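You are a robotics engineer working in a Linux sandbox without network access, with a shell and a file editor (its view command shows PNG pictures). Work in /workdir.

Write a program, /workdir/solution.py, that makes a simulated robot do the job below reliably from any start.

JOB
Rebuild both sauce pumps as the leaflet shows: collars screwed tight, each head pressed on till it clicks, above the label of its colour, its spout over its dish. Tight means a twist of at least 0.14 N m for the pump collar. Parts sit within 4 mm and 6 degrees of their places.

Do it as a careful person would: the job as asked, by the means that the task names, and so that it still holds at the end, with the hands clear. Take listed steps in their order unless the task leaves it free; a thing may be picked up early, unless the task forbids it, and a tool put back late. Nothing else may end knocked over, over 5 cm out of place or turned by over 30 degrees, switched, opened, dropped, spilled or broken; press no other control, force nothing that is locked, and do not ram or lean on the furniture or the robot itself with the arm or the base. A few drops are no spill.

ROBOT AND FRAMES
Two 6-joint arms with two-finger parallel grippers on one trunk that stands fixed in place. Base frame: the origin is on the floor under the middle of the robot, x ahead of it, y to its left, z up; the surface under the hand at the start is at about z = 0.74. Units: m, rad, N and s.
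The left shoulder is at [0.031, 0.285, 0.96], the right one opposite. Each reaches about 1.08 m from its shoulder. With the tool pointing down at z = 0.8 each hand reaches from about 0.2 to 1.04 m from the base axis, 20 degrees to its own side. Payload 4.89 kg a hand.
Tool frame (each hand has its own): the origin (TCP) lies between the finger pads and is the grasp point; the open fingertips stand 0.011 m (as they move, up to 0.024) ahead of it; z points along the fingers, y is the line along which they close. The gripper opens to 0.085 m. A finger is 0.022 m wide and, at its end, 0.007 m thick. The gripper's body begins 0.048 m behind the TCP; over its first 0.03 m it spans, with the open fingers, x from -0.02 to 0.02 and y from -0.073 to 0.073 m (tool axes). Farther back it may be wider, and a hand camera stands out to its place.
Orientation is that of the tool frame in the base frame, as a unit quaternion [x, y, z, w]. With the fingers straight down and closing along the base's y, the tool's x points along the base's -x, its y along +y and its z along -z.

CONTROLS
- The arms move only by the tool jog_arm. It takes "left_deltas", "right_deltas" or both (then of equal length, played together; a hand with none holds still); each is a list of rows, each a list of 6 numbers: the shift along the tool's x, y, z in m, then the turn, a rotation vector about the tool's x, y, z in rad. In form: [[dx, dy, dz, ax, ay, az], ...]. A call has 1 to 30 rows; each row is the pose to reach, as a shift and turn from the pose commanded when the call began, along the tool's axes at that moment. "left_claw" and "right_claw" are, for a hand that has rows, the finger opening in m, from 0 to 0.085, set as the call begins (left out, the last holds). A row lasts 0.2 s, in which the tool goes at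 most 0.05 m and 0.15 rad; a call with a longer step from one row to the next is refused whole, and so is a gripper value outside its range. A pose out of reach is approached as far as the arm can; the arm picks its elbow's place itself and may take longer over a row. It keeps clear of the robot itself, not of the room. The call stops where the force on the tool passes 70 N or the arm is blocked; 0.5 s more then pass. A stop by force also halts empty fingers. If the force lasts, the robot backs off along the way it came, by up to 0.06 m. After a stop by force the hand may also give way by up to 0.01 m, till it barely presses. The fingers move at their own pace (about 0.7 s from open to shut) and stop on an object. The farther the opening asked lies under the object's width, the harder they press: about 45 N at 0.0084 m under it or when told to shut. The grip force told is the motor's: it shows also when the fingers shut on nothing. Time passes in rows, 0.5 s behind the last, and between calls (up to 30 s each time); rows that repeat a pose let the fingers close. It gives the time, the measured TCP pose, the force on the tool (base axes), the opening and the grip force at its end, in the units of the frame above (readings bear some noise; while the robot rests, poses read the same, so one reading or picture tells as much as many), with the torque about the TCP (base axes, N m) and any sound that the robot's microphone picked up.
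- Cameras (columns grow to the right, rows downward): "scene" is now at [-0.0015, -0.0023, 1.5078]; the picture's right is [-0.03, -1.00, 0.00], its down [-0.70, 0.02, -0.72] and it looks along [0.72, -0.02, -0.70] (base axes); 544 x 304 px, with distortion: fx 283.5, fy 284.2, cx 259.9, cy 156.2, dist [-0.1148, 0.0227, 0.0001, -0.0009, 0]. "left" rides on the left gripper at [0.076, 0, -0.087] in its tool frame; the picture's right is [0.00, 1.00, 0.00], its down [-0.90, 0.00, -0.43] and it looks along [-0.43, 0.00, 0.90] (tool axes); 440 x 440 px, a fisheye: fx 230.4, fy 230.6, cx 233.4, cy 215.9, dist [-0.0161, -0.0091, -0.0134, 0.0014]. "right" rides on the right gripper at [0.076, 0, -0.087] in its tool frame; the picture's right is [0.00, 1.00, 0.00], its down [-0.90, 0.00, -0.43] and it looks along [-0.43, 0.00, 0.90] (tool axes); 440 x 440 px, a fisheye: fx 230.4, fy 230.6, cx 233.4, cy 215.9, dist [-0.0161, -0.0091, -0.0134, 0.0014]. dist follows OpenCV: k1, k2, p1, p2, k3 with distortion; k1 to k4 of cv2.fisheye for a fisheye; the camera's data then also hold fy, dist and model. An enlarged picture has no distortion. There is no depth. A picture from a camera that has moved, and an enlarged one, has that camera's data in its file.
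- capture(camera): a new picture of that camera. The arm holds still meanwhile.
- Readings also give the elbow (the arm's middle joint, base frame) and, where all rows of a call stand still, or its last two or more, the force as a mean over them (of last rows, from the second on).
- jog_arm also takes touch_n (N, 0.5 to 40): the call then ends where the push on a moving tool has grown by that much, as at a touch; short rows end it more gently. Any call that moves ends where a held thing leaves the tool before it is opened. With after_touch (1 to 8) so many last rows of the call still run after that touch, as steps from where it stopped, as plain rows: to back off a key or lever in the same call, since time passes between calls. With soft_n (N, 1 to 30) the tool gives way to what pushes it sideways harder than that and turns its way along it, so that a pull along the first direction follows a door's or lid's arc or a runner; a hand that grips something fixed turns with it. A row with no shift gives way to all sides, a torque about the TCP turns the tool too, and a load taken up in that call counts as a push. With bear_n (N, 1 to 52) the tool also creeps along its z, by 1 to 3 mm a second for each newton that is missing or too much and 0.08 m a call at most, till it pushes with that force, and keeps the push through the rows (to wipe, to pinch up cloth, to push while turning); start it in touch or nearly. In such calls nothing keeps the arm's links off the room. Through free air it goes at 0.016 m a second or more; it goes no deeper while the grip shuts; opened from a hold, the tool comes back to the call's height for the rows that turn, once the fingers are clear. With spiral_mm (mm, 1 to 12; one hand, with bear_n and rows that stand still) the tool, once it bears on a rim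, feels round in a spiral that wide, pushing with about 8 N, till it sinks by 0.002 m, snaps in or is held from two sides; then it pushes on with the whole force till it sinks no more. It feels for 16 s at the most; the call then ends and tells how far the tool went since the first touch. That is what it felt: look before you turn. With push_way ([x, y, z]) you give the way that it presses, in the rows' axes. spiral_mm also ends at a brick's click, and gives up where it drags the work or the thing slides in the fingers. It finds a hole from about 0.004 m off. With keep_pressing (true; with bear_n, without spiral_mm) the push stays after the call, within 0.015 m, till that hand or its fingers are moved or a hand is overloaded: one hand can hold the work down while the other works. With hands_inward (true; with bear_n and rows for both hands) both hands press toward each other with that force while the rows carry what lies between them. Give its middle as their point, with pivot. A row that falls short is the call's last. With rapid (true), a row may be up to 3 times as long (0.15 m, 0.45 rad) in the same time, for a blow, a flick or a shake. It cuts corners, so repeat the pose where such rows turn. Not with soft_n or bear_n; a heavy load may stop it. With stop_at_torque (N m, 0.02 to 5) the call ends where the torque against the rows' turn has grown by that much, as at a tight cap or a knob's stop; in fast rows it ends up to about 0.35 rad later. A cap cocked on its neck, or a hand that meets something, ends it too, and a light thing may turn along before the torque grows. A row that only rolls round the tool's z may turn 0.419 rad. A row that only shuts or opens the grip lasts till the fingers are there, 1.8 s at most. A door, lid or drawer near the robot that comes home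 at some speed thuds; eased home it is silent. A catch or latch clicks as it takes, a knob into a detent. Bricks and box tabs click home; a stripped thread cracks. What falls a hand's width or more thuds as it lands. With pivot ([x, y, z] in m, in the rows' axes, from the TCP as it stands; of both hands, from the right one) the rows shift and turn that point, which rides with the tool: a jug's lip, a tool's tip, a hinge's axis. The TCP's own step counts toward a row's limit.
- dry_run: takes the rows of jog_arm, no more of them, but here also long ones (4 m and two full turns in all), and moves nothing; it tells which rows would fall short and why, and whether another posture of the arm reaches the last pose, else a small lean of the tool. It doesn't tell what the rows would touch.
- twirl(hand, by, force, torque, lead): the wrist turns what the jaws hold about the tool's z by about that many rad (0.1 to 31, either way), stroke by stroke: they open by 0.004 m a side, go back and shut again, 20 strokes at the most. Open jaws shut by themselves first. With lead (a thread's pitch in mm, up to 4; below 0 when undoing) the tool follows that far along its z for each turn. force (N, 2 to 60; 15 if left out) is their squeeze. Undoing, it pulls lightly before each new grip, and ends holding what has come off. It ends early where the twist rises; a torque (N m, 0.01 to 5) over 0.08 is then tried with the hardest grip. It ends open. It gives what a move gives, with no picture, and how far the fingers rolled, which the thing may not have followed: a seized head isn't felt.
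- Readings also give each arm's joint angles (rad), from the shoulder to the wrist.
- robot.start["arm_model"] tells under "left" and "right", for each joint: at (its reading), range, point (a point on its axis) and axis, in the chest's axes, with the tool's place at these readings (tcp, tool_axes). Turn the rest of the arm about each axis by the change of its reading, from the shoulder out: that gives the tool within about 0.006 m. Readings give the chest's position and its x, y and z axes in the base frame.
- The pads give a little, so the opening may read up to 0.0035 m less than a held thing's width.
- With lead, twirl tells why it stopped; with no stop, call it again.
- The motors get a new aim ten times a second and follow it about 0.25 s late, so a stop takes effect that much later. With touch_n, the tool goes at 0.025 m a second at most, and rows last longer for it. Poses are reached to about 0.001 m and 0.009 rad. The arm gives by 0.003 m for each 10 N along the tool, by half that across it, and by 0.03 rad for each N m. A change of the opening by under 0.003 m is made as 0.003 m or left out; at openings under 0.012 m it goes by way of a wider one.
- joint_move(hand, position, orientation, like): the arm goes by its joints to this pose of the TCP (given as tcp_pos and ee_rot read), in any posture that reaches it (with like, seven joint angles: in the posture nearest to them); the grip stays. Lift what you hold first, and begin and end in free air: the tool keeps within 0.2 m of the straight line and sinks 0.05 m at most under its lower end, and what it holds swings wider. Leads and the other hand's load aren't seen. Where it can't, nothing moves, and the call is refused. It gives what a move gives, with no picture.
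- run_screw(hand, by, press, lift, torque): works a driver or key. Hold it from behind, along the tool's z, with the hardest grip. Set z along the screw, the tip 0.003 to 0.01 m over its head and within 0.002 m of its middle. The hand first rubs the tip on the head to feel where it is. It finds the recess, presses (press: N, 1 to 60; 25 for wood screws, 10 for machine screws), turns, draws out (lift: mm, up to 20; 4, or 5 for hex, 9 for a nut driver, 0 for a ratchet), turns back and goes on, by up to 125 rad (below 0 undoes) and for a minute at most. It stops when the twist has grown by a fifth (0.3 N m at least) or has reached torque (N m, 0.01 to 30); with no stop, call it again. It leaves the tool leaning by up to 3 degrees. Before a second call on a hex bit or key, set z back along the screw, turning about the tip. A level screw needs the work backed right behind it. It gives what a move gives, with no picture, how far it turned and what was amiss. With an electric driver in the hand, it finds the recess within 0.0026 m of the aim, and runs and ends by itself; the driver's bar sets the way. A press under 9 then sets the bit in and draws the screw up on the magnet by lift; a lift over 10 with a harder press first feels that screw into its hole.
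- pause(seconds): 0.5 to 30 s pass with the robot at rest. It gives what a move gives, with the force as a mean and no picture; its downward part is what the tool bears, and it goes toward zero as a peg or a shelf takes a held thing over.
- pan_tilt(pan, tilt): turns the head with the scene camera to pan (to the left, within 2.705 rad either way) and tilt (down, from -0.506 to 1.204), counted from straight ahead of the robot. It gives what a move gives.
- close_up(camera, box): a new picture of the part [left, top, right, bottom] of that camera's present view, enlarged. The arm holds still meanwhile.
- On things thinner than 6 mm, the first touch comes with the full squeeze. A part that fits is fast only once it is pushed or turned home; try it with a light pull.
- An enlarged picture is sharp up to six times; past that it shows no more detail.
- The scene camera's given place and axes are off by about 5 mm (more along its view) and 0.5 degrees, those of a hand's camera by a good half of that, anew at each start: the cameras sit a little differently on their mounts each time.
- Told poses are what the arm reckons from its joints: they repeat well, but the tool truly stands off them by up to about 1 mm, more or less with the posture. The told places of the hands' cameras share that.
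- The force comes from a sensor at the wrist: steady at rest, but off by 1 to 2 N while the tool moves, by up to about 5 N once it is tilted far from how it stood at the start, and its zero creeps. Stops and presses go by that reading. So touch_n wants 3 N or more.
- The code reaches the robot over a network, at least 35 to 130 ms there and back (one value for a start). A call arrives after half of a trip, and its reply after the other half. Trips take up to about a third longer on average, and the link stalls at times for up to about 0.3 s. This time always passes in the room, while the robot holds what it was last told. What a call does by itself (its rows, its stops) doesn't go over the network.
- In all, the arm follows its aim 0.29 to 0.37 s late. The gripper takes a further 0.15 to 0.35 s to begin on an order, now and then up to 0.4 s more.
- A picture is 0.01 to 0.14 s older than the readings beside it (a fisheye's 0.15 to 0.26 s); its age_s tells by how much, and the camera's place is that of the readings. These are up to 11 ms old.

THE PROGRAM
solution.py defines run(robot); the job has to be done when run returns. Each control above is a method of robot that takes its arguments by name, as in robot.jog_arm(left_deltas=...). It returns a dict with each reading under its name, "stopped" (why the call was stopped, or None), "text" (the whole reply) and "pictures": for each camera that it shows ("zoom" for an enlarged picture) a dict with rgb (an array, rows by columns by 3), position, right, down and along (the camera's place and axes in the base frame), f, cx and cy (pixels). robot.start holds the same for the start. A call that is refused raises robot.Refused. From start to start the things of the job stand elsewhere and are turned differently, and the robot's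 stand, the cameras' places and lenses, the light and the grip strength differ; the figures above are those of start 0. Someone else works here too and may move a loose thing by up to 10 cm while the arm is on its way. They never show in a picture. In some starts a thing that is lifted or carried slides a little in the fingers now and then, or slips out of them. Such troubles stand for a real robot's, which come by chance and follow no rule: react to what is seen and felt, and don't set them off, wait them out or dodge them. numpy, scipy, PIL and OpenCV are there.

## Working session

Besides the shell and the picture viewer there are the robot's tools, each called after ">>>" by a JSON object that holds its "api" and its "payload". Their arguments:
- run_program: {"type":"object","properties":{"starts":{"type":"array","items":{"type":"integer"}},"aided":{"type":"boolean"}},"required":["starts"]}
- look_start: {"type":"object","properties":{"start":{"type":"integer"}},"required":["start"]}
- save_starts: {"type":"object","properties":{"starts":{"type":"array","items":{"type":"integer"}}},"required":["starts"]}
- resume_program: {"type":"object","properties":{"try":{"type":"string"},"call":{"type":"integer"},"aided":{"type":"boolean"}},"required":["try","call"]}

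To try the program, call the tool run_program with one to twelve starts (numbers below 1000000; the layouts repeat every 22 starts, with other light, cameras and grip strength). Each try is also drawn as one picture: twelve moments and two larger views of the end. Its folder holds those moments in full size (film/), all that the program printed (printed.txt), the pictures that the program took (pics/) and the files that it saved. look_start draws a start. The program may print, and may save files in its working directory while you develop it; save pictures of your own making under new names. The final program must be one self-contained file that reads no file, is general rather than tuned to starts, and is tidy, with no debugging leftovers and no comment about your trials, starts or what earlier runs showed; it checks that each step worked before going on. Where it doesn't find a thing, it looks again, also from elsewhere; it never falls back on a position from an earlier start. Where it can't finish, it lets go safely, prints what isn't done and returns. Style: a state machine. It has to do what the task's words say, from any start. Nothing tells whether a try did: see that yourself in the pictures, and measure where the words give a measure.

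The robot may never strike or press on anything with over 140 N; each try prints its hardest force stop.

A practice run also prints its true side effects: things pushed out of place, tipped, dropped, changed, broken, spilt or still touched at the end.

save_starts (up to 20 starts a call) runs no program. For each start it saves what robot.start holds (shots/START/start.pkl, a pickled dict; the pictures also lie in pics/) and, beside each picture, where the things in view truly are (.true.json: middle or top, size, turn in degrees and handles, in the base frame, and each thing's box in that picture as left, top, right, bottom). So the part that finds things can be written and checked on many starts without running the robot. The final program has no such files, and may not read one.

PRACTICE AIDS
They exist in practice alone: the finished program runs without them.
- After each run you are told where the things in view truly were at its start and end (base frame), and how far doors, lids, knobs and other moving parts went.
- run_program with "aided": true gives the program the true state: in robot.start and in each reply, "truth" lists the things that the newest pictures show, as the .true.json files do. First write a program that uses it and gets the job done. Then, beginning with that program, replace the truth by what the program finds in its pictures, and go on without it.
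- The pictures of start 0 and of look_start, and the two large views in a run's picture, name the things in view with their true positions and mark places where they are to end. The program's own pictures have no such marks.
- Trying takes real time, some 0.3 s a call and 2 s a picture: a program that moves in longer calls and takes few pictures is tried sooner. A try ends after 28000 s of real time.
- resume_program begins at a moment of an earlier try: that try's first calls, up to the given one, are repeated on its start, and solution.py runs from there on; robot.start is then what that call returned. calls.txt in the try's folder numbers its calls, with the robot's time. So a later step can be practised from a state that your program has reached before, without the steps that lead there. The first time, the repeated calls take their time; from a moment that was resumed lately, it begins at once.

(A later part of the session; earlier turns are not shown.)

```bash
cd /workdir && cat src/e_kinds.py src/f_search.py
```

```text
# ---------------------------------------------------------------------------------------------
# The things on the table
# ---------------------------------------------------------------------------------------------

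TABLE = 0.74


class Kind:
    """A sort of thing: its shape, how many there are, and the ways it can rest.

    Each rest is a turn from the upright, with the period of the headings that look different.
    Each deck is a level face that parts can lie on: its middle and half its size, in millimetres.
    """

    def __init__(self, name, shape, number, period, tipped=(), facing=0.0, sway=0.02, decks=()):
        self.name, self.shape, self.number, self.period, self.sway, self.decks = name, shape, number, period, sway, decks
        self.rests = [(lift(-shape.solids.moved(turn).bottom()) @ turn, cycle)
                      for turn, cycle in [(turn_z(facing), period), *tipped]]
        self.centre = (shape.skin.min(axis=0) + shape.skin.max(axis=0)) / 2
        self.radius = length(shape.skin - self.centre).max()


class Thing:
    def __init__(self, kind, at, score):
        self.kind, self.shape, self.pose, self.score = kind, kind.shape, at, score

    def solids(self):
        return self.shape.solids.moved(self.pose)

    def skin(self):
        return place(self.pose, self.shape.skin)

    def centre(self):
        return place(self.pose, self.kind.centre)

    def decks(self):
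        """The corners of each of the thing's decks."""
        corners = np.array([(1, 1, 0), (-1, 1, 0), (-1, -1, 0), (1, -1, 0)])
        return [place(self.pose, (middle + corners * (*half, 0)) * MM) for middle, half in self.kind.decks]


def solids_of(things, near, radius):
    return sum((thing.solids() for thing in things if length(thing.centre() - near) < radius + thing.kind.radius), NOTHING)


ROUND, QUARTER, HALF, FULL = 0.0, math.pi / 2, math.pi, 2 * math.pi
HEAD_RESTS = [(turn_y(1.3), FULL), (turn_y(-1.3), FULL), (turn_y(HALF), FULL)]
KINDS = {kind.name: kind for kind in (
    Kind("stand", STAND, 1, FULL, sway=0.003, decks=[((0, -67, 12), (112, 36)), ((0, 36, 105), (112, 67))]),
    Kind("leaflet", LEAFLET, 1, QUARTER, facing=-0.75 * math.pi, sway=0.003),
    Kind("left rack", RACKS[0], 1, FULL, sway=0.003, decks=[((0, 0, 8), (62, 102))]),
    Kind("right rack", RACKS[1], 1, FULL, sway=0.003, decks=[((0, 0, 8), (62, 102))]),
    Kind("lid", LID, 2, HALF, decks=[((0, 0, 10.8), (52, 64))]),
    Kind("red head", RED_HEAD, 1, FULL, HEAD_RESTS, sway=0.08),
    Kind("barrel", BARREL, 2, QUARTER, [(turn_y(1.54), FULL), (turn_y(HALF), QUARTER)]),
    Kind("cream head", CREAM_HEAD, 1, FULL, HEAD_RESTS, sway=0.08),
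    Kind("dish", DISH, 2, ROUND, [(turn_y(HALF), ROUND)]),
    Kind("collar", COLLAR, 2, ROUND, [(turn_y(HALF), ROUND), (turn_y(QUARTER), FULL)]),
    Kind("piston", PISTON, 2, ROUND, [(turn_y(1.64), FULL)]),
    Kind("spring", SPRING, 2, ROUND, [(turn_y(QUARTER), HALF)]),
    Kind("ball", BALL, 2, ROUND, sway=0.0),
)}


def is_upright(at):
    return lean(at) < 0.6


def is_upside_down(at):
    return lean(at) > 2.3
# ---------------------------------------------------------------------------------------------
# Searching the table
# ---------------------------------------------------------------------------------------------

CHANNELS = ("edge 0", "edge 45", "edge 90", "edge 135", "blue", "dark", "light", "red", "wiry", "spot", "glint")
CELL, LAYER = 2 * MM, 4 * MM
FARTHEST = 1.2
SURE = 0.46


class Overhead:
    """A view redrawn as seen straight down from its eye, with one value per channel and cell."""

    def __init__(self, view):
        corners = np.array([(u, v, view.focal) for u in (0, 440) for v in (0, 440)]) - [*view.centre, 0]
        rays = corners @ view.camera[:3, :3].T
        self.eye, self.height = view.eye, view.eye[2] - TABLE
        ground = view.eye[:2] + np.clip(rays[:, :2] / np.maximum(-rays[:, 2:], 1e-6), -1.6, 1.6) * self.height
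        self.low = ground.min(axis=0)
        xs, ys = (np.arange(low, high, CELL / 2) for low, high in zip(self.low, ground.max(axis=0)))
        points = np.stack(np.broadcast_arrays(xs[:, None], ys[None], TABLE), axis=-1)
        smooth = 0.3 * CELL * view.focal / self.height
        image = view.sample(cv2.GaussianBlur(view.image, (0, 0), smooth), points)
        valid = view.covers(points) & ~self._blocked(view, points)
        warmth = image[..., 0] - image[..., 2]
        blue = np.median(image[valid & (warmth < np.percentile(warmth[valid], 5) + 0.2)], axis=0)
        warmth, brightness = warmth - (blue[0] - blue[2]), image.mean(axis=2) - blue.mean()
        gx, gy = np.gradient(cv2.GaussianBlur(image, (0, 0), 0.7), axis=(0, 1))
        power = (gx ** 2 + gy ** 2).sum(axis=2)
        ridge = power / (cv2.dilate(power, np.ones((3, 3))) + 0.03 ** 2)
        cos, sin = (cv2.GaussianBlur(part.sum(axis=2) * ridge / (power + 1e-9), (0, 0), 1.1) * 1.8
                    for part in (gy ** 2 - gx ** 2, -2 * gx * gy))
        ground_colour = cv2.medianBlur((image * 45).astype(np.uint8), 35) / np.float32(45)
        neutral = np.minimum(ramp(warmth, 0.1, 0.28), ramp(warmth, 0.95, 0.7))
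        channels = [cos, sin, -cos, -sin, ramp(warmth, 0.2, 0.1), np.minimum(neutral, ramp(brightness, 0.0, -0.2)),
                    np.minimum(neutral, ramp(brightness, -0.2, 0.05)), ramp(warmth, 0.6, 0.9),
                    ramp(cv2.GaussianBlur(np.minimum(np.sqrt(power), 0.12), (0, 0), 2.5), 0.02, 0.07),
                    ramp(length(cv2.GaussianBlur(image, (0, 0), 2) - ground_colour), 0.05, 0.2),
                    ramp(cv2.dilate(brightness - cv2.medianBlur(brightness, 5), np.ones((5, 5))), 0.04, 0.16)]
        self.values = (np.clip(np.dstack(channels), -1, 1) * 100 * valid[..., None]).astype(np.int8)
        self.valid = valid.astype(np.int8)

    @staticmethod
    def _blocked(view, points):
        coarse = points[::6, ::6]
        hidden = view.blockers.grown(2 * MM).hide(view.eye, coarse.reshape(-1, 3)).reshape(coarse.shape[:2])
        return np.kron(hidden, np.ones((6, 6), bool))[:points.shape[0], :points.shape[1]]

    def cells(self, axis, coordinates, height):
        """Which of the coordinates, at a height over the table, fall on which rows or columns."""
        spread = (coordinates - self.eye[axis]) * self.height / max(self.height - height, 1e-3)
        index = np.rint((self.eye[axis] + spread - self.low[axis]) / (CELL / 2)).astype(int)
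        inside = np.flatnonzero((index >= 0) & (index < self.valid.shape[axis]))
        return (slice(inside[0], inside[-1] + 1) if len(inside) else slice(0, 0)), index[inside]


def ramp(values, low, high):
    return np.clip((values - low) * (2 / (high - low)) - 1, -1, 1)


class Search:
    """Finds things in a set of views: templates on stacked layers propose, edge fits decide."""

    def __init__(self, views, low, high):
        self.views, self.overheads = views, [Overhead(view) for view in views]
        self.xs, self.ys = (np.arange(a, b, CELL) for a, b in zip(low, high))
        self.layers = {}

    def layer(self, level):
        if level not in self.layers:
            total = np.zeros((len(self.xs), len(self.ys), len(CHANNELS)), np.int16)
            count = np.zeros(total.shape[:2], np.int16)
            for overhead in self.overheads:
                (rows, i), (columns, j) = overhead.cells(0, self.xs, level * LAYER), overhead.cells(1, self.ys, level * LAYER)
                total[rows, columns] += overhead.values[i][:, j]
                count[rows, columns] += overhead.valid[i][:, j]
            self.layers[level] = np.moveaxis((total / (count[..., None] + np.float32(0.2))).astype(np.int8), 2, 0).copy()
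        return self.layers[level]

    def marks(self, shape, rest):
        """Points of a resting shape that show from above: colour marks, then level edges with their bearings."""
        above = View({"rgb": np.zeros((440, 440, 3)), "f": 2000, "cx": 220, "cy": 220}, lift(3.0) @ POINTING_DOWN)
        _, points, tangents, _ = above.outline(shape, rest, NOTHING)
        level = np.abs(tangents[:, 2]) < 0.4
        stride = 1 + level.sum() // 90
        coloured = [(point, CHANNELS.index(name)) for name, points in shape.colours.items() for point in place(rest, points)]
        return coloured, points[level][::stride], np.arctan2(tangents[level, 1], tangents[level, 0])[::stride]

    def footprint(self, clouds, margin):
        """The cells that lie under any of the clouds of points, grown or shrunk by a margin."""
        mask = np.zeros((len(self.xs), len(self.ys)), np.uint8)
        for cloud in clouds:
            cells = (cloud[:, 1::-1] - (self.ys[0], self.xs[0])) / CELL
            cv2.fillConvexPoly(mask, cv2.convexHull(cells.astype(np.int32)), 1)
        return (cv2.dilate if margin > 0 else cv2.erode)(mask, np.ones((1 + 2 * round(abs(margin) / CELL),) * 2)) > 0

    def propose(self, kind, rest, period, allowed, number):
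        """The best few poses for one way of resting, with their merits."""
        coloured, points, bearings = self.marks(kind.shape, rest)
        anchor, anchor_channel = coloured[0]
        stride = 2 if kind.radius > 0.075 else 1
        likely = allowed & (self.layer(round(anchor[2] / LAYER))[anchor_channel] > (-30 if period else -101))
        cells = np.argwhere(likely[::stride, ::stride]) * stride
        angles = np.linspace(0, period, max(1, round(period * kind.radius / (1.5 * CELL * stride))), endpoint=False)
        marks = [(point, np.full(len(angles), channel), 0.3 / len(coloured)) for point, channel in coloured]
        marks += [(point, np.rint((bearing + angles) / (math.pi / 4)).astype(int) % 4, 0.7 / len(points))
                  for point, bearing in zip(points, bearings)]
        shares = 1 + len(cells) * len(angles) // 500000
        i, j, k, merit = map(np.concatenate, zip(*(self.sift(cells[share::shares], angles, anchor, marks, 4000 // shares)
                                                   for share in range(shares))))
        found = []
        while len(found) < number and len(merit):
            best = merit.argmax()
            at = pose((self.xs[i[best]], self.ys[j[best]], 0)) @ turn_z(angles[k[best]]) @ pose((*-anchor[:2], TABLE))
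            found.append(Thing(kind, at @ rest, float(merit[best])))
            keep = ((np.hypot(i - i[best], j - j[best]) > 5 * stride)
                    | (np.abs(wrap(angles[k] - angles[k[best]], max(period, QUARTER))) > 0.5))
            i, j, k, merit = i[keep], j[keep], k[keep], merit[keep]
        return found

    def sift(self, cells, angles, anchor, marks, enough):
        """Try the marks one by one on all cells and angles, and drop the worse candidates on the way."""
        i, j = np.repeat(cells.T, len(angles), axis=1)
        k, merit = np.tile(np.arange(len(angles)), len(cells)), np.zeros(len(i), np.float32)
        for done, index in enumerate(np.random.default_rng(0).permutation(len(marks)), 1):
            point, channels, weight = marks[index]
            offset = np.rint(np.exp(1j * angles) * complex(*(point - anchor)[:2]) / CELL)
            rows = np.clip(i + offset.real.astype(int)[k], 0, len(self.xs) - 1)
            columns = np.clip(j + offset.imag.astype(int)[k], 0, len(self.ys) - 1)
            merit += self.layer(round(point[2] / LAYER))[channels[k], rows, columns] * np.float32(weight / 100)
            if done % 8 == 0 and len(merit) > enough:
                keep = np.argpartition(-merit, len(merit) // 4)[:len(merit) // 4]
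                i, j, k, merit = i[keep], j[keep], k[keep], merit[keep]
        return i, j, k, merit

    def table_top(self):
        """The outline of the blue table top."""
        blue = cv2.morphologyEx((self.layer(0)[CHANNELS.index("blue")] > 30).astype(np.uint8), cv2.MORPH_OPEN, np.ones((7, 7)))
        labels = cv2.connectedComponents(blue)[1]
        sizes = np.bincount(labels[labels > 0])
        cells = cv2.convexHull(np.argwhere(sizes[labels] > sizes.max() / 10).astype(np.int32))[:, 0]
        return cells * CELL + (self.xs[0], self.ys[0])

    def proposals(self, kind, rest, period, known, number, world):
        """Likely poses for one way of resting: on the table, on a rack, and for a fallen kind on any deck or just over it."""
        fallen, overhang = kind in world.fallen, 5 * MM if is_upright(rest) else -5 * MM
        reach = self.footprint([world.top], 0.025 if is_upright(rest) else -6 * MM)
        reach &= (self.xs < (2.0 if kind.radius > 0.1 else FARTHEST))[:, None]
        large = [thing.skin() for thing in known if thing.kind.radius > 0.075 and "rack" not in thing.kind.name]
        free = reach & ~self.footprint(large, -0.008)
        racks = [deck for thing in known if "rack" in thing.kind.name for deck in thing.decks()]

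        def on_level(height, allowed, decks):
            return [thing for thing in self.propose(kind, lift(height) @ rest, period, allowed, 20)
                    if inset(world.top, thing.centre()) > -overhang and fits_in(thing, known, 0.35 if fallen else 0.08)
                    and (share_on(thing, decks) > 0.05 if decks else share_on(thing, racks) < 0.7)][:2 + number]

        low = on_level(0.0, free, []) + on_level(8 * MM, free & self.footprint(racks, 0.04), racks)
        high = [thing for other in known if fallen for deck in other.decks() for rise in (0.0, 10 * MM)
                for thing in on_level(deck[:, 2].mean() - TABLE + rise, self.footprint([deck], 0.03), [deck])[:1]]
        return low + sorted(high, key=lambda thing: -thing.score)[:4]

    def confirm(self, proposal, known, world):
        """The proposed thing after a fit to the views. A hint has no merit of its own, and may sit in a seat."""
        fallen = proposal.kind in world.fallen
        views = [view for view in self.views if view.covers(proposal.skin()[::7]).mean() > 0.3]
        fit = locate(proposal, views, known, 3 * MM, fallen=fallen)
        score = fit.score if proposal.score is None else (fit.score + proposal.score) / 2
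        thing = Thing(proposal.kind, fit.pose, score + world.trust(proposal))
        return [thing] if proposal.score is None or fits_in(thing, known, 0.3 if fallen else 0.08) else []

    def find(self, kind, known, number, world):
        """Up to that many things of a kind, best first, that take no known thing's place."""
        fallen = kind in world.fallen
        hints = [Thing(kind, at, None) for at in world.hints(kind)] if fallen else []
        candidates, found = [thing for hint in hints for thing in self.confirm(hint, known, world)], []
        for rest, period in (rest for rest in kind.rests if fallen or not is_upside_down(rest[0])):
            for proposal in self.proposals(kind, rest, period, known, number, world):
                candidates += self.confirm(proposal, known, world)
            found = []
            for thing in sorted(candidates, key=lambda thing: -thing.score):
                if len(found) < number and fits_in(thing, found, 0.08):
                    found.append(thing)
            if len(found) == number and found[-1].score > SURE and not fallen:
                break
        return found


def inset(outline, point):
    """How far a point lies inside an outline, seen from above."""
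    return cv2.pointPolygonTest(outline[:, :2].astype(np.float32), (float(point[0]), float(point[1])), True)


def share_on(thing, decks):
    """How much of a thing's foot is over one of the decks."""
    skin = thing.skin()
    foot = skin[skin[:, 2] < skin[:, 2].min() + 2 * MM]
    foot = foot[::1 + len(foot) // 40]
    return max((np.mean([inset(deck, point) > -2 * MM for point in foot]) for deck in decks), default=0.0)


def fits_in(thing, others, share):
    """Whether no more than a share of a thing would run through the others."""
    near = solids_of(others, thing.centre(), thing.kind.radius)
    return (near.distance(place(thing.pose, thing.shape.core)) < 0).mean() < share


def fit_kind(kind, guess, views, *setting):
    """The best fit from a guess. A barrel's flange and a spring's wire are tried in several turns."""
    twists = (0.0, 0.2, -0.2) if kind.name == "barrel" and abs(guess[2, 2]) > 0.8 else (0.0,)
    close = views and all(length(view.eye - guess[:3, 3]) < 0.3 for view in views)
    shapes = COILS if kind.name == "spring" and close else [kind.shape]
    fits = [Fit(shape, guess @ turn_z(twist), views, *setting) for shape in shapes for twist in twists]
    return max(fits, key=lambda fit: fit.score)


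def locate(thing, views, others, play, rise=1.5 * MM, fallen=False):
    """Fit a thing that rests on something, from near its known pose. A fallen one may lean, or be the other way up."""
    kind, centre = thing.kind, thing.centre()
    on_end = abs(thing.pose[2, 2]) > 0.8
    spin = 0.0 if kind.period == ROUND and on_end else min(0.15, 1.5 * play / kind.radius)
    pivot = pose((centre[0], centre[1], thing.solids().bottom()))
    around = solids_of([other for other in others if other is not thing], centre, kind.radius + 0.1)
    resting = (play, play, rise, kind.sway, kind.sway, spin), pivot, around, 2 * play
    leaning = (play, play, 4 * MM, 0.2, 0.2, spin), pose(centre), around, 3 * play
    fits = [(0.0, fit_kind(kind, thing.pose, views, *resting))]
    if fallen and kind.sway:
        fits.append((0.06, fit_kind(kind, thing.pose, views, *leaning)))
        if on_end and any(is_upside_down(rest) for rest, _ in kind.rests):
            fits.append((0.02, fit_kind(kind, thing.pose @ turned_about(kind.centre, turn_y(HALF)), views, *resting)))
    return max(fits, key=lambda option: option[1].score - option[0])[1]
```

```bash
cd /workdir && cat src/h_rig.py src/c_shapes.py dev/tail.py
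```

```text
# ---------------------------------------------------------------------------------------------
# Moving and looking
# ---------------------------------------------------------------------------------------------

class Trouble(Exception):
    """A step did not work out."""


class Hand:
    """One arm with its gripper and camera. The load is what it holds, in the tool frame."""

    def __init__(self, robot, name):
        self.robot, self.name, self.side = robot, name, 1 if name == "left" else -1
        self.arm = Arm(robot.start["arm_model"][name], np.array(robot.start["chest position"]))
        self.lens = robot.start["pictures"][name]
        self.read(robot.start)
        self.mount = inverse(self.tool) @ camera_pose(self.lens)
        self.told_mounts = [self.mount]
        self.load = NOTHING

    def read(self, reply):
        self.tool = pose(reply[f"{self.name}_tcp_pos"], Rotation.from_quat(reply[f"{self.name}_ee_rot"]).as_rotvec())
        self.force = np.array(reply[f"{self.name}_contact_force"])
        self.width, self.squeeze = reply[f"{self.name}_grip_width"], reply[f"{self.name}_gripper_force"]

    def fingers(self):
        return fingers(round(max(self.width, 0.0), 3))

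    def body(self):
        return gripper(round(max(self.width, 0.0), 3)) + CAMERA_BODY + self.load

    def is_at(self, goal):
        error = inverse(self.tool) @ goal
        return length(error[:3, 3]) < 4 * MM and length(rotation_vector(error)) < 0.03

    def path(self, corners, step=0.044, turn=0.135):
        """Rows through the corners. Sharp ones and the last are repeated, so that the arm does not cut them."""
        stops, poses = [self.tool, *corners], []
        legs = unit(np.diff([stop[:3, 3] for stop in stops + stops[-1:]], axis=0))
        for start, goal, leg, next_leg in zip(stops, corners, legs, legs[1:]):
            poses += self.arm.line(start, goal, step, turn) + [goal] * bool(leg @ next_leg < 0.85)
        return poses

    def move(self, *corners):
        """Move through free air."""
        for way in (corners, corners[-1:]):
            stopped = jog({self: self.path(way) + [way[-1]]})["stopped"]
            if stopped:
                raise Trouble(f"the {self.name} arm was stopped: {stopped}")
            if self.is_at(corners[-1]):
                return
        raise Trouble(f"the {self.name} arm fell short of its goal")

    def feel(self, *corners, force=6.0):
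        """Move slowly; True if something is touched on the way."""
        return bool(jog({self: self.path(corners, 0.01, 0.05)}, touch_n=force)["stopped"])

    def set_opening(self, opening):
        return jog({self: [self.tool]}, **{f"{self.name}_claw": min(opening, WIDE_OPEN)})

    def picture(self, points, margin):
        """An enlarged picture of the points with a margin round them."""
        seen = local(self.tool @ self.mount, points)
        angles = np.arctan2(length(seen[:, :2]), seen[:, 2])[:, None] * unit(seen[:, :2])
        pixels = np.clip(self.lens["f"] * angles + (self.lens["cx"], self.lens["cy"]), 0, 440)
        half = np.ptp(pixels, axis=0).max() / 2 + self.lens["f"] * math.atan(margin / length(seen).mean())
        half = min(max(half, 37), 170)
        middle = np.clip((pixels.min(axis=0) + pixels.max(axis=0)) / 2, half, 440 - half)
        picture = self.robot.close_up(camera=self.name, box=[*(middle - half).tolist(), *(middle + half).tolist()])["pictures"]["zoom"]
        self.told_mounts.append(inverse(self.tool) @ camera_pose(picture))
        self.tool = camera_pose(picture) @ inverse(np.mean(self.told_mounts, axis=0))
        return picture

    def look(self, points, margin=10 * MM):
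        picture = self.picture(points, margin)
        return View(picture, self.tool @ self.mount, self.fingers().moved(self.tool))


def camera_pose(picture):
    return rigid(frame(picture["position"], picture["right"], picture["down"], picture["along"]))


def jog(paths, **options):
    """Take each hand through its list of poses, until the lists end or the robot stops."""
    count = max(len(path) for path in paths.values())
    for first in range(0, count, 30):
        rows = {}
        for hand, path in paths.items():
            steps = [inverse(hand.tool) @ at for at in (path + path[-1:] * count)[first:min(count, first + 30)]]
            rows[f"{hand.name}_deltas"] = [[*step[:3, 3].tolist(), *rotation_vector(step).tolist()] for step in steps]
        reply = hand.robot.jog_arm(**rows, **options)
        for hand in paths:
            hand.read(reply)
        if reply["stopped"]:
            break
    return reply


def park_pose(hand):
    return pose((0.45, 0.62 * hand.side, 1.12)) @ POINTING_DOWN


def survey_stops(hand, round_number):
    """Points on the table and the tool poses that look at them; each round uses other places."""
    dx, dy = 0.03 * math.sin(2.2 * round_number), 0.05 * math.sin(1.3 * round_number)
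    across = np.array([0.27, 0.09, -0.09, -0.27]) + 0.35 * hand.side + dy
    stops = []
    for x, distance, slant, row in ((0.69, 0.39, 0.175, across), (0.99, 0.44, 0.52, across[::-1])):
        for y in row:
            target = np.array([x + dx, y, TABLE])
            tool = turn_y(CAMERA_PITCH - slant - 0.26) @ POINTING_DOWN
            eye = target + distance * np.array([-math.sin(slant), 0, math.cos(slant)])
            stops.append((target, pose(eye - place(tool, CAMERA[:3, 3])) @ tool))
    return stops
class Shape:
    """What a thing takes up and the edges it shows, in its own frame: z up, origin underneath."""

    def __init__(self, solids, edges, spacing=4 * MM, **colours):
        self.solids = sum(solids, NOTHING)
        self.edges = np.concatenate(edges)
        self.colours = {name: np.concatenate(rows)[:, :3] for name, rows in colours.items()}
        self.skin = self.solids.skin(spacing)
        self.core = self.solids.grown(-2.5 * MM).skin(2 * spacing)


def sides(radius, z, count):
    return line((0, 0, z[0]), (0, 0, z[1]), count, radius)


def rack_shape(flip):
    cups = [(21, 33, 17, (31.5 * flip, 75)), (17, 16, 13, (-32.5 * flip, 75)), (9, 11, 6, (-32.5 * flip, 4)),
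            (7, 20, 0, (31.5 * flip, 4)), (10, 18, 0, (-32.5 * flip, -71)), (5.5, 32, 0, (-32.5 * flip, -71)),
            (6, 12, 0, (39.5 * flip, -81))]
    return Shape([box((-62, 62), (-102, 102), (0, 8))] + [tube(r, (8, top), bore, at) for r, top, bore, at in cups],
                 [oblong((-61.5, 61.5), (-102, 102), 7, 20)]
                 + [circle(bore or r, top, 16, at=at) for r, top, bore, at in cups],
                 light=[line((0, -20, 8), (0, 60, 8), 3), oblong((-54, 54), (-94, 94), 8, 5)])


def head_shape(colour):
    return Shape([tube(19.8, (30, 43.5)), tube(17.3, (43.5, 46)), tube(11, (0, 30)),
                  bar((0, -11, 21.5), (0, -98, 21.5), 4), bar((0, -98, 21.5), (0, -100, 6), 4)],
                 [circle(17.35, 43.5, 40, 2.5), circle(20, 31.3, 40), sides(20, (32, 43), 4), sides(11, (1, 24), 6),
                  circle(11, 0, 16), circle(7.3, 0, 16), line((0, -14, 21.5), (0, -92, 21.5), 20, 3.95)],
                 **{colour: [circle(16, 37, 12)]})


def coil_shape(phase):
    """The spring's wire, for close views. Its closed end turns are sampled more densely."""
    turns = np.concatenate([np.arange(0, 1, 1 / 30), np.arange(1, 8, 1 / 10), np.arange(8, 9, 1 / 30)])
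    angles, z = turns * 2 * math.pi + phase, np.interp(turns, (0, 1, 8, 9), (1, 3, 47, 49))
    x, y = 10.15 * np.cos(angles), 10.15 * np.sin(angles)
    return Shape([tube(9, (3, 47))], [edge(np.column_stack([x, y, z]), np.column_stack([-y, x, np.gradient(z, angles)]), 0.97)])


DISH = Shape([tube(26.2, (13, 17), 23.7), tube(24.5, (3, 13), 23.2), tube(23.7, (0, 3))],
             [circle(26.2, 17, 48), circle(23.7, 17, 48), circle(21.75, 3.1, 24), circle(23.3, 0.3, 36)],
             dark=[circle(10, 12, 4), circle(20, 15, 10)])
LID = Shape([box((-52, 52), (-64, 64), (7, 10.8), 16), box((-44, 44), (-54, 54), (0, 7), 20),
             box((-20, 20), (19, 24), (11, 26)), box((-20, 20), (-24, -19), (11, 26))],
            [oblong((-52, 52), (-64, 64), 10.8, 24), circle(16, 10.8, 32),
             line((-20, 24, 26), (20, 24, 26), 8), line((-20, -24, 26), (20, -24, 26), 8)],
            light=[circle(35, 11, 4), oblong((-45, 45), (-57, 57), 11, 4)])
BARREL = Shape([tube(15, (8, 120), 12), tube(14.2, (120, 122), 13.3), tube(11, (0, 8)), box((-18, 18), (-18, 18), (88, 92.7), 12)],
               [circle(14.4, 122.3, 32), circle(13.35, 122.3, 32), oblong((-18, 18), (-18, 18), 92.7, 10),
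                sides(15.5, (10, 85), 14), circle(15.5, 7.2, 24), sides(15.2, (95, 118), 4)],
               light=[circle(20, 91, 4)] + [circle(13, z, 4) for z in (15, 45, 110)])
BALL = Shape([tube(7.2, (4, 12)), tube(4.5, (1.2, 14.8)), tube(1.5, (0, 16))], [globe(8, 8, 34)], spot=[circle(3, 9, 4)], glint=[circle(0.5, 13, 4)])
SPRING = Shape([tube(11.2, (0, 49.5), 9.7)],
               [circle(11.1, 49, 32), circle(9.7, 49.5, 32), circle(11.1, 0.8, 32), sides(11.05, (3, 47), 16)],
               wiry=[circle(7, z, 4) for z in (5, 15, 25, 35, 45)])
COILS = [coil_shape(step * math.pi / 5) for step in range(10)]
PISTON = Shape([tube(11.3, (2, 18.7)), tube(9.5, (0, 2)), tube(6, (18.7, 87.3)), tube(4.7, (87.3, 89.3))],
               [circle(4.8, 89.3, 20), circle(5.95, 87.3, 16), circle(11.4, 18.7, 28), circle(11.4, 11, 28), circle(11.7, 7, 28),
                sides(6, (22, 85), 12), sides(11.25, (3, 18), 6)],
               dark=[circle(8.5, 14, 6)], light=[circle(1.5, 87, 3)])
COLLAR = Shape([tube(20.7, (0, 17.3), 6.6)], [circle(20.95, 17.4, 90), circle(6.7, 17.4, 28), circle(20.95, 0.5, 45), circle(15.5, 0, 36),
                sides(20.95, (1, 16.5), 12)],
               dark=[circle(11, 17, 6), circle(17, 17, 8)])
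CREAM_HEAD, RED_HEAD = head_shape("light"), head_shape("red")
LEAFLET = Shape([box((-210, 210), (0, 3), (3, 297)).moved(turn_x(-0.47)), box((-210, 210), (137, 195), (0, 265))],
                [line((-210, 0, 2), (210, 0, 2), 40)] + [line((x, 0, 2), (x, 60, 120), 8) for x in (-210, 210)],
                spacing=12 * MM, light=[line((-30, y, 2 * y), (x, y, 2 * y), 4) for y in (3, 40) for x in (210, -210)],
                blue=[line((-210, -8, 0), (210, -8, 0), 7)] + [line((x, 0, 0), (x, 30, 0), 5) for x in (-222, 222)])
STAND = Shape([box((-112, 112), (-31, -22), (0, 105)), box((-112, 112), (94, 103), (0, 105)),
               box((-112, -102), (-22, 94), (0, 105)), box((102, 112), (-22, 94), (0, 105)),
               box((-10, 10), (-22, 94), (0, 105)), box((-112, 112), (-103, 94), (0, 12)),
               tube(29.5, (12, 15), 26, (-56, -66.5)), tube(29.5, (12, 15), 26, (56, -66.5))],
              [oblong((-112, 112), (-31, 103), 104.7, 20), oblong((-102, -10), (-22, 94), 104.7, 12),
               oblong((10, 102), (-22, 94), 104.7, 12), line((-112, -103, 11.5), (112, -103, 11.5), 20),
               line((-112, -103, 11.5), (-112, -31, 11.5), 10), line((112, -103, 11.5), (112, -31, 11.5), 10)]
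              + [circle(radius, 14.5, 24, at=(x, -66.5)) for x in (-56, 56) for radius in (26.5, 29.5)],
              spacing=6 * MM, light=[line((0, 0, 105), (0, 90, 105), 5), oblong((-107, 107), (-26.5, 98.5), 105, 5),
                     line((-100, -96, 12), (100, -96, 12), 6)])
RACKS = [rack_shape(1), rack_shape(-1)]


# ===== development only: logging =====
import time as _time, pickle as _pickle, traceback as _tb
_LOG=open('log.txt','w'); _FITS=[]; _S={'t':0.0,'n':0,'pic':0,'state':'','job':None,'truth':[]}; _T0=_time.time()
def _v(a,k=1,d=1): return '['+' '.join('%.*f'%(d,x*k) for x in np.ravel(a))+']'
def _log(*a): _LOG.write(' '.join(map(str,a))+'\n'); _LOG.flush()
class _Robot:
    def __init__(s,r): s._r=r; s.start=r.start; s.Refused=r.Refused
    def __getattr__(s,name):
        def call(**kw):
            r=getattr(s._r,name)(**kw); _S['n']+=1; _S['t']=r.get('time_s',_S['t'])
            if name=='close_up':
                _S['pic']+=1; r['pictures']['zoom']['num']=_S['n']
            if r.get('truth'):
                _S['truth']=r['truth']
                if _S['state']=='survey' and name=='close_up':
                    for t in r['truth']: _S['seen'][t['name'],tuple(np.round(t['centre'],2))]=t
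            if name!='close_up':
                h=kw.get('hand') or ('left' if 'left_deltas' in kw else 'right'); o={k:v for k,v in kw.items() if 'deltas' not in k and k!='rapid'}
                extra=[l[:110] for l in r['text'].split('\n') if any(w in l for w in('heard','reach','other arm','rolled','strokes','short','since'))]
                if _S['state'] not in('survey','calibrate') or extra or r['stopped']:
                  _log('      #%d %.0fs %s %s n%d'%(_S['n'],_S['t'],name[:5],h[0],len(kw.get(h+'_deltas',[]))),o or '',_v(r[h+'_tcp_pos'],1000),'F',_v(r[h+'_contact_force']),'T',_v(r[h+'_wrist_torque'],1,2),'w%.1f/%.0f'%(r[h+'_grip_width']*1000,r[h+'_gripper_force']),(r['stopped'] or '')[:60],extra or '')
            return r
        return call
_vi=View.__init__
def _vinit(s,picture,*a,**k): _vi(s,picture,*a,**k); s.num=picture.get('num'); s.rgb=picture['rgb']
View.__init__=_vinit
_NAMES={id(k.shape):n for n,k in KINDS.items()}; _NAMES[id(OPEN_PADS)]='pads'; _NAMES.update({id(c):'spring' for c in COILS})
_TN={'dish':'drip dish','lid':'pump lid','barrel':'pump barrel','ball':'valve ball','spring':'pump spring','piston':'pump piston','collar':'pump collar','red head':'red pump head','cream head':'cream pump head','stand':'twin pump stand'}
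_TC={'dish':(0,0,8.5),'lid':(0,0,13),'barrel':(0,0,61),'ball':(0,0,8),'spring':(0,0,25),'piston':(0,0,44.5),'collar':(0,0,8.5),'red head':(0,-42,23),'cream head':(0,-42,23),'stand':(0,0,52.5)}
_PICS={}
_OPT=eval('''@OPT@''')
_fi=Fit.__init__
def _finit(s,shape,guess,views,play,pivot=None,around=NOTHING,reach=6*MM):
    _fi(s,shape,guess,views,play,pivot,around,reach)
    if _S['state']=='survey' : return
    n=_NAMES[id(shape)]; pv=guess if pivot is None else pivot; d=inverse(pv)@s.pose@inverse(guess)@pv; e=''
    if n in _TN:
        c=place(s.pose,np.array(_TC[n])*MM); T=[t for t in _S['truth'] if t['name']==_TN[n]]
        if T:
            t=min(T,key=lambda t:length(c-t['centre'])); e='err'+_v(c-t['centre'],1000)+' yaw %.1f/%s tilt %.1f/%s'%(math.degrees(heading(s.pose)),t['yaw'],math.degrees(lean(s.pose)),t.get('tilt',0))
    _log('    fit%d %s %s m%.2f n%d'%(len(_FITS),n,[v.num for v in views],s.match,s.count),'d',_v(d[:3,3],1000),_v(rotation_vector(d),57.3),'at',_v(s.pose[:3,3]-(0,0,TABLE),1000),e)
    for v in views:
        if v.num not in _PICS: _PICS[v.num]=cv2.imencode('.png',np.asarray(v.rgb,np.uint8))[1]
    _FITS.append(dict(name=n,state=_S['state'],guess=guess,play=play,pivot=pivot,around=vars(around),reach=reach,pose=s.pose,match=s.match,count=s.count,
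        views=[dict(num=v.num,f=v.focal,centre=v.centre,camera=v.camera,blockers=vars(v.blockers)) for v in views],truth=_S['truth']))
Fit.__init__=_finit
def _wrapstate(name):
    f=getattr(Job,name)
    def g(s):
        _S['state']=name; p=s.plan; _S['seen']={} if name=='survey' else _S.get('seen')
        _log('%s %.0fs (real %.0f)'%(name.upper(),_S['t'],_time.time()-_T0), '' if not p or name not in('approach','recover') else '%s %s pitch %.0f at %s -> %s %s cost %.2f'%(p.thing.kind.name,p.hand,math.degrees(p.grasp.pitch),_v(p.thing.pose[:3,3],1000,0),p.seat,_v(p.goal[:3,3],1000,0),p.cost))
        try: r=f(s)
        except Exception as e: _log('  !! TROUBLE',repr(e)); raise
        if name=='make_room': _S.setdefault('said',[]).append('ROOM:'+r.name)
        if name=='tighten' and _OPT.get('strip'):
            h=s.hand; h.move(h.tool@lift(.05))
            for tq in (.3,.4,.55,.75,1.0): h.read(s.robot.twirl(hand=h.name,by=3.0,force=15.0,torque=tq,lead=3.0))
            h.move(backed(h.tool))
        if name=='survey':
            mine=[(_TN[t.kind.name],place(t.pose,np.array(_TC[t.kind.name])*MM),t) for t in s.world.things if t.kind.name in _TN]
            true=[t for t in _S['seen'].values() if t['name'] in _TN.values()]
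            same=lambda m,t: m[0]==t['name'] and length(m[1]-t['centre'])<.012
            _log('  found:','; '.join('%s %s %.2f%s'%(m[2].kind.name,_v(m[1],1000,0),m[2].score,' FALSE' if true and not any(same(m,t) for t in true) else ' lying') for m in mine if m[2] not in s.world.seated() and (lean(m[2].pose)>.5 or true and not any(same(m,t) for t in true))),
                 '| true:','; '.join('%s %s tilt %s%s'%(t['name'],_v(t['centre'],1000,0),t.get('tilt',0),'' if any(same(m,t) for m in mine) else ' MISSED') for t in true if t.get('tilt',0)>8 or not any(same(m,t) for m in mine)))
            _S.setdefault('truths',[]).append(true)
            _S.setdefault('worlds',[]).append(([(t.kind.name,t.pose,t.score) for t in s.world.things],s.world.top))
        return r
    setattr(Job,name,g)
for _s in State:
    if _s is not State.DONE: _wrapstate(_s.name.lower())
_sinit=Search.__init__
def _search_init(s,views,*a):
    _S.setdefault('surveys',[]).append([dict(num=v.num,f=v.focal,centre=v.centre,camera=v.camera,blockers=vars(v.blockers)) for v in views])
    for v in views: _PICS[v.num]=cv2.imencode('.png',np.asarray(v.rgb,np.uint8))[1]
    _sinit(s,views,*a)
Search.__init__=_search_init
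import random as _random
_mv=Hand.move
def _move(s,*corners):
    job=_S['job']
    at_lift=_S['state']=='grip'; far=length(corners[-1][:3,3]-s.tool[:3,3])>.1
    if job.taken and s is job.hand and any(k in job.plan.thing.kind.name for k in _OPT.get('kinds',('',))) and _S.get('drops',0)<_OPT.get('most',6) and _random.random()<(_OPT.get('lift',0) if at_lift else _OPT.get('drop',0) if far and _S['state'] in('carry','aim') else 0):
        path=s.path(corners); k=len(path) if at_lift else _random.randrange(int(len(path)*_OPT.get('late',0)),len(path)); _S['drops']=_S.get('drops',0)+1
        if k>2: jog({s:path[:k-2]})
        jog({s:path[max(0,k-2):k+2]},**{s.name+'_claw':job.plan.grasp.opening})
        if not s.is_at(path[min(k+1,len(path)-1)]): raise Trouble('drop and stop')
        _log('  DROP',job.plan.thing.kind.name,_v(job.held_pose()[:3,3]-(0,0,TABLE),1000,0),'stand-rel',_v(local(job.world.stand.pose,job.held_pose()[:3,3]),1000,0))
        s.set_opening(max(0.0,job.plan.grasp.width-PINCH))
        raise Trouble('drop '+job.plan.thing.kind.name)
    return _mv(s,*corners)
Hand.move=_move
import builtins as _b
def print(*a):
    t=str(a[0])
    if t.startswith('Setback'): _log('  ?? SETBACK',t[9:]); _S.setdefault('said',[]).append('SLIP '+(_S['job'].plan.thing.kind.name if _S['job'].plan else '') if 'held thing' in t else t[9:53].replace('the ',''))
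    else: _b.print(t[:110])
def run(robot):
    try: _S['job']=Job(_Robot(robot)); _S['job'].run()
    except Exception: _log(_tb.format_exc()); _b.print(_tb.format_exc()[-700:])
    _b.print('; '.join(k+('' if n==1 else ' x%d'%n) for k,n in ((k,len(list(g))) for k,g in itertools.groupby(_S.get('said',[])))))
    print('sim %.0f s, real %.0f s, %d calls, %d pics'%(_S['t'],_time.time()-_T0,_S['n'],_S['pic']))
    _pickle.dump(dict(fits=_FITS,pics=_PICS,surveys=_S.get('surveys'),worlds=_S.get('worlds'),truths=_S.get('truths')),open('fits.pkl','wb'))
```

```bash
cd /workdir && cat src/d_vision.py | sed -n 60,143p && ls runs | tail -12 && cat dev/srch.py dev/sub.py
```

```text
        spread = max(1.0, 0.8 * float(np.median(step / pixel)))
        image = cv2.GaussianBlur(view.image, (0, 0), 0.7 * spread)
        across = points[:, None] + normals[:, None] * (step[:, None] * PROFILE / (PROFILE[1] - PROFILE[0]))[..., None]
        along = tangents * (1.5 * spread * pixel)[:, None]
        before, middle, after = (view.sample(image, across + k * along[:, None]) for k in (-1, 0, 1))
        slope = length(np.gradient(before + middle + after, axis=1)) / 3 * (spread * pixel / step)[:, None]
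        skew = length(after - before) / 3
        left, top, right = slope[:, :-2], slope[:, 1:-1], slope[:, 2:]
        power = np.maximum(top ** 2 - 2 * skew[:, 1:-1] ** 2, 0)
        strength = np.where((top > left) & (top >= right), power / (power + 0.025 ** 2), 0) * (0.6 + 0.4 * top / (top + 0.1))
        shift = np.clip(0.5 * (right - left) / np.maximum(2 * top - left - right, 1e-9), -0.5, 0.5)
        offset = (np.arange(top.shape[1]) - top.shape[1] // 2 + shift) * step[:, None]
        best = np.argsort(-strength, axis=1)[:, :5]
        return rows, points, normals, pixel, np.take_along_axis(offset, best, 1), np.take_along_axis(strength, best, 1)

    def levers(self, pivot):
        """How far each sample moves across its edge for a shift and turn in the pivot's axes."""
        normals = self.normals @ pivot[:3, :3]
        return np.hstack([normals, np.cross(local(pivot, self.points), normals)])

    def support(self, moves, width):
        """For each sample and picture edge, how well they meet after the samples' moves."""
        return self.strengths * np.exp(-0.5 * ((moves[..., None] - self.offsets) / width[:, None]) ** 2)


class Fit:
    """The pose near a guess at which a shape's edges match the pictures best.

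    The play gives the expected error of the guess: three shifts and three turns in the axes of
    the pivot. The match is the share of the visible edges that the pictures confirm, in the
    direction where it is least. The score is that share over all edges, and lower where little
    of the shape is in view.
    """

    def __init__(self, shape, guess, views, play, pivot=None, around=NOTHING, reach=6 * MM):
        pivot = guess if pivot is None else pivot
        play, change = np.asarray(play, float), np.zeros(6)
        random = np.random.default_rng(0)
        self.pose, self.match, self.score, self.count = guess, 0.0, 0.0, 0
        for span in (reach, reach / 2, 1.5 * MM, 1.5 * MM):
            seen = Evidence(shape, self.pose, views, around, span)
            if seen.count < 12:
                return
            moved = pivot @ pose(change[:3] * play[:3])
            levers = seen.levers(moved) * play
            step = np.zeros(6)
            if span > 2 * MM:
                step = self._explore(seen, levers, change, span, random)
            for width in span * np.array([0.2, 0.2, 0.14, 0.14, 0.1, 0.1]):
                step = self._settle(seen, levers, change, step, np.maximum(width, 0.9 * seen.pixel))
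            change = change + step
            self.pose = rigid(pivot @ pose(change[:3] * play[:3], change[3:] * play[3:]) @ inverse(pivot) @ guess)
        self.count = seen.count
        width = np.maximum(0.35 * MM, 0.7 * seen.pixel)
        hits, *misses = seen.support(levers @ step + np.array([[0], [-4], [-3], [3], [4]]) * width, width).max(axis=2)
        hits -= 0.6 * np.mean(misses, axis=0)
        across = np.linalg.svd(seen.normals, full_matrices=False)[2][:2]
        facing = (seen.normals @ across.T @ circle(1 / MM, 0, 16)[:8, :2].T) ** 4
        weakest = ((hits @ facing + 4 * hits.mean()) / (facing.sum(axis=0) + 4)).min()
        self.match = float(weakest) * min(1.0, seen.count / 30)
        self.score = float(hits.mean()) * min(1.0, seen.count / 30) * min(1.0, seen.count / (0.5 * len(shape.edges)))

    @staticmethod
    def _explore(seen, levers, change, span, random):
        """A random search that narrows round its best trials."""
        width = np.maximum(0.18 * span, seen.pixel)
        scale = np.minimum(1.2, 0.45 * span / (np.sqrt((levers ** 2).mean(axis=0)) * 1.4 + 1e-9))
        table = seen.support(PROFILE[:, None] * span, width).max(axis=2)
        best = np.zeros((1, 6))
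        for shrink in (1.0, 0.4, 0.2):
            trials = np.vstack([best, best[random.integers(len(best), size=500)] + random.normal(size=(500, 6)) * scale * shrink])
            cells = np.clip(np.rint((trials @ levers.T / span + 1) * (len(PROFILE) // 2)), 0, len(PROFILE) - 1).astype(int)
            merit = table[cells, np.arange(seen.count)].mean(axis=1) - 0.004 * ((trials + change) ** 2).sum(axis=1)
            best = trials[np.argsort(-merit)[:12]]
        return best[0]

    @staticmethod
    def _settle(seen, levers, change, step, width):
        """One round of robust least squares."""
        support = seen.support(levers @ step, width)
        total = support.sum(axis=1)
        aim = (support * seen.offsets).sum(axis=1) / (total + 1e-9)
        weight = total / (total + 0.3) * np.minimum(total, 1) / width ** 2 * min(1.0, 30 / seen.count)
        return np.linalg.solve(levers.T * weight @ levers + np.eye(6), levers.T @ (weight * aim) - change)
019_start35
019_start37
019_start38
019_start39
020_start40
020_start41
020_start44
020_start45
020_start46
020_start47
020_start48
020_start49
"""srch.py RUN survey# kinds...: redo a survey offline with these kinds fallen"""
from sf import *
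TN={'dish':'drip dish','lid':'pump lid','barrel':'pump barrel','ball':'valve ball','spring':'pump spring','piston':'pump piston','collar':'pump collar','red head':'red pump head','cream head':'cream pump head'}
TC={'dish':(0,0,8.5),'lid':(0,0,13),'barrel':(0,0,61),'ball':(0,0,8),'spring':(0,0,25),'piston':(0,0,44.5),'collar':(0,0,8.5),'red head':(0,-42,23),'cream head':(0,-42,23)}
D=load(sys.argv[1]); n=int(sys.argv[2]); V=[mkview(D,v) for v in D['surveys'][n]]
S=Search(V,(0.5,-0.78),(1.3,0.78)); W=World(); W.top=S.table_top(); old=[Thing(KINDS[k],T,s) for k,T,s in D['worlds'][n][0]]
for name in sys.argv[3:]:
    k=KINDS[name]; W.things=[t for t in old if t.kind is not k]; W.fallen={k}; t0=time.time()
    known=[t for t in W.things if list(KINDS).index(t.kind.name)<list(KINDS).index(name) or t.pose[2,3]>.755]
    for s in W.seats: s.done=True
    F=S.find(k,known,k.number+2,W)
    print(name,'%.0fs'%(time.time()-t0),'; '.join('%s lean %.0f %.2f'%((place(f.pose,np.array(TC[name])*MM)*1000).round(),math.degrees(lean(f.pose)),f.score) for f in F))
    print('   true',[((np.array(t['centre'])*1000).round(),t.get('tilt')) for t in D['truths'][n] if t['name']==TN[name]])
def sub(f,a,b):
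    f='/workdir/'+f; s=open(f).read(); assert s.count(a)>=1,(f,a); open(f,'w').write(s.replace(a,b))
def between(f,a,b,new):
    f='/workdir/'+f; s=open(f).read(); i=s.index(a); j=s.index(b,i) if b else len(s); open(f,'w').write(s[:i]+new+s[j:])
```

```bash
cd /workdir && grep -h "found:" runs/0{17,18,19,20}_*/log.txt | sed 's/| true.*//' | tr ';' '\n' | sed 's/ *found: //; s/^ *//' | awk 'NF>3{k=$1; if($1=="red"||$1=="cream")k=$1"_"$2; s=$(NF-1); printf "%s %s %s\n",k,$NF,s}' | sort | awk '{key=$1" "$2; v[key]=v[key]" "$3} END{for(k in v) print k, v[k]}' | sort | cut -c1-420
```

```text
ball FALSE  0.19 0.24 0.24 0.24 0.24 0.27 0.30 0.37 0.38
barrel FALSE  0.34 0.34 0.35 0.36 0.37 0.37 0.38 0.38 0.39 0.41 0.41 0.48
barrel lying  0.41 0.45 0.46 0.46 0.47 0.49 0.50 0.51 0.51 0.51 0.52 0.52 0.52 0.52 0.53 0.53 0.53 0.54 0.55 0.55 0.55 0.56 0.56 0.56 0.57 0.57 0.57 0.57 0.57 0.58 0.59 0.59 0.59 0.59 0.59 0.59 0.60 0.60 0.61 0.61 0.62 0.62 0.62 0.63 0.63 0.63 0.63 0.63 0.63 0.64 0.64 0.65 0.65 0.69
collar FALSE  0.16 0.18 0.20 0.22 0.23 0.23 0.24 0.25 0.25 0.25 0.25 0.27 0.28 0.28 0.29 0.29 0.31 0.31 0.33
collar lying  0.37
cream_head FALSE  0.33 0.33 0.33 0.34 0.34 0.35 0.35 0.35 0.36 0.36 0.37 0.39 0.39 0.40 0.40 0.53 0.56 0.56 0.57 0.57 0.57 0.58 0.58 0.58 0.58 0.59 0.59 0.60 0.60 0.60 0.60 0.60 0.61
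cream_head lying  0.44 0.46 0.48 0.50 0.51 0.54 0.54 0.55 0.55 0.55 0.56 0.56 0.56 0.56 0.57 0.57 0.57 0.57 0.58 0.58 0.58 0.58 0.58 0.58 0.58 0.58 0.58 0.58 0.59 0.59 0.59 0.60 0.60 0.60 0.61 0.61 0.62 0.63 0.64
dish FALSE  0.34 0.35 0.37 0.38 0.42 0.42
dish lying  0.52
lid FALSE  0.15 0.19 0.19 0.19 0.21 0.22 0.23 0.25 0.25 0.25 0.25 0.26 0.26 0.26 0.26 0.26 0.28 0.29 0.30 0.30 0.30 0.31 0.31 0.32 0.33 0.33
piston FALSE  0.14 0.17 0.17 0.17 0.17 0.18 0.18 0.18 0.19 0.20 0.20 0.20 0.20 0.20 0.21 0.21 0.21 0.22 0.22 0.22 0.22 0.22 0.22 0.23 0.23 0.23 0.23 0.23 0.23 0.24 0.24 0.24 0.25 0.25 0.26 0.26 0.26 0.26 0.27 0.27
piston lying  0.23 0.31 0.32 0.37 0.38 0.41 0.41 0.42 0.42 0.43 0.43 0.44 0.44 0.45 0.45 0.45 0.45 0.45 0.46 0.46 0.46 0.46 0.47 0.47 0.47 0.47 0.47 0.48 0.48 0.48 0.48 0.49 0.49 0.49 0.49 0.50 0.50 0.50 0.50 0.50 0.50 0.51 0.51 0.51 0.51 0.51 0.52 0.52 0.52 0.52 0.52 0.52 0.52 0.52 0.52 0.53 0.53 0.53 0.53 0.53 0.53 0.53 0.53 0.53 0.53 0.54 0.54 0.54 0.54 0.54 0.54 0.54 0.54 0.54 0.54 0.55 0.55 0.55 0.56 0.57 0.57
red_head FALSE  0.12 0.13 0.14 0.21 0.21 0.22 0.23 0.23 0.24 0.24 0.25 0.26 0.26 0.27 0.27 0.27 0.28 0.28 0.29 0.29 0.29 0.29 0.30 0.32 0.32 0.32 0.32 0.32 0.32 0.33 0.33 0.33 0.34 0.34 0.34 0.35 0.35 0.35 0.37 0.37 0.45 0.48 0.48 0.49 0.49 0.50 0.50 0.52 0.52 0.52 0.52 0.52 0.52 0.53 0.53 0.53 0.53 0.53 0.53 0.53 0.53 0.53 0.53 0.54 0.54 0.54 0.54 0.54 0.55 0.55 0.55 0.55 0.55 0.55 0.55 0.55 0.55 0.55 0.55 0.56 0.56
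red_head lying  0.42 0.44 0.44 0.44 0.48 0.50 0.50 0.50 0.51 0.51 0.52 0.54 0.55 0.55 0.56 0.56 0.56 0.57 0.57 0.62
spring FALSE  0.11 0.18 0.19 0.20 0.20 0.21 0.22 0.22 0.22 0.22 0.22 0.22 0.23 0.23 0.23 0.23 0.24 0.24 0.24 0.24 0.25 0.25 0.25 0.26 0.26 0.26 0.26 0.26 0.27 0.27 0.27 0.27 0.28 0.28 0.30 0.30 0.30 0.31 0.31 0.32 0.32 0.33 0.35 0.36 0.37 0.38
spring lying  0.23 0.25 0.31 0.31 0.32 0.33 0.36 0.37 0.39 0.41 0.42 0.42 0.42 0.42 0.43 0.43 0.43 0.43 0.43 0.43 0.43 0.43 0.44 0.44 0.45 0.45 0.45 0.46 0.46 0.46 0.46 0.46 0.46 0.46 0.46 0.46 0.46 0.47 0.47 0.47 0.47 0.47 0.47 0.47 0.47 0.47 0.48 0.48 0.48 0.48 0.48 0.48 0.49 0.49 0.50 0.50 0.50 0.50 0.51 0.51 0.51 0.52 0.52 0.52 0.53 0.54 0.54 0.57
```

```bash
cd /workdir && sed -n 60,107p src/a_geom.py && grep -n -E "^APPROACH|TROUBLE|SETBACK" runs/020_start49/log.txt | head -24 | cut -c1-170; grep -c "no free way" runs/0{17,18,19,20}_*/log.txt | grep -v ":0"
```

```text
def place(at, points):
    return np.asarray(points, float) @ at[:3, :3].T + at[:3, 3]


def local(at, points):
    return (np.asarray(points, float) - at[:3, 3]) @ at[:3, :3]


def rotation_vector(at):
    return Rotation.from_matrix(at[:3, :3]).as_rotvec()


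def rigid(at):
    """The pose with its rounding errors taken out."""
    return pose(at[:3, 3], rotation_vector(at))


def length(vectors):
    return np.linalg.norm(vectors, axis=-1)


def unit(vectors):
    return vectors / (length(vectors)[..., None] + 1e-12)


def wrap(angle, period=2 * math.pi):
    return (angle + period / 2) % period - period / 2


def heading(at):
    return math.atan2(at[1, 0], at[0, 0])


def lean(at):
    return math.acos(min(1.0, max(-1.0, at[2, 2])))


def between(start, end):
    """The smallest rotation that carries one direction into another."""
    axis = np.cross(start, end)
    return pose(turn=unit(axis) * math.atan2(length(axis), np.dot(start, end)))


def turned_about(point, turn):
    return pose(point) @ turn @ pose(-np.asarray(point))


POINTING_DOWN = turn_y(math.pi)
9:APPROACH 19s (real 61) stand left pitch 0 at [828 36 740] -> None [808 36 740] cost 0.11
24:APPROACH 72s (real 109) stand left pitch 0 at [814 38 740] -> None [804 38 740] cost 0.03
38:APPROACH 125s (real 158) stand left pitch 0 at [809 39 740] -> None [799 39 740] cost 0.03
57:APPROACH 190s (real 213) dish right pitch 0 at [637 124 740] -> dish of the left pump [743 103 752] cost 0.20
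83:APPROACH 224s (real 238) red head right pitch 0 at [761 -256 748] -> None [650 205 740] cost 0.06
99:  !! TROUBLE Trouble('the right hand has no free way')
100:  ?? SETBACK the right hand has no free way.
109:  !! TROUBLE Trouble('drop red head')
110:  ?? SETBACK drop red head.
117:APPROACH 316s (real 330) dish right pitch 10 at [776 -217 740] -> dish of the right pump [731 -8 753] cost 1.35
143:APPROACH 366s (real 364) lid left pitch 0 at [860 279 740] -> lid of the left pump [845 93 838] cost 0.09
170:APPROACH 402s (real 394) lid right pitch -10 at [1020 -243 739] -> lid of the right pump [833 -20 838] cost 2.12
202:APPROACH 432s (real 419) barrel left pitch -10 at [949 418 739] -> barrel of the left pump [846 93 761] cost 0.35
238:APPROACH 467s (real 455) barrel right pitch -90 at [788 -164 755] -> None [749 -154 756] cost 3.19
253:  !! TROUBLE Trouble('drop barrel')
254:  ?? SETBACK drop barrel.
261:APPROACH 557s (real 570) barrel right pitch -60 at [798 -223 756] -> None [695 -125 740] cost 4.68
280:  !! TROUBLE Trouble('drop barrel')
281:  ?? SETBACK drop barrel.
288:APPROACH 670s (real 686) barrel right pitch -90 at [743 -155 756] -> None [728 -176 755] cost 3.04
307:  !! TROUBLE Trouble('drop barrel')
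308:  ?? SETBACK drop barrel.
315:APPROACH 787s (real 802) barrel right pitch -74 at [663 -200 756] -> None [749 -154 755] cost 2.38
334:  !! TROUBLE Trouble('drop barrel')
runs/017_start36/log.txt:1
runs/020_start41/log.txt:4
runs/020_start44/log.txt:2
runs/020_start49/log.txt:2
```

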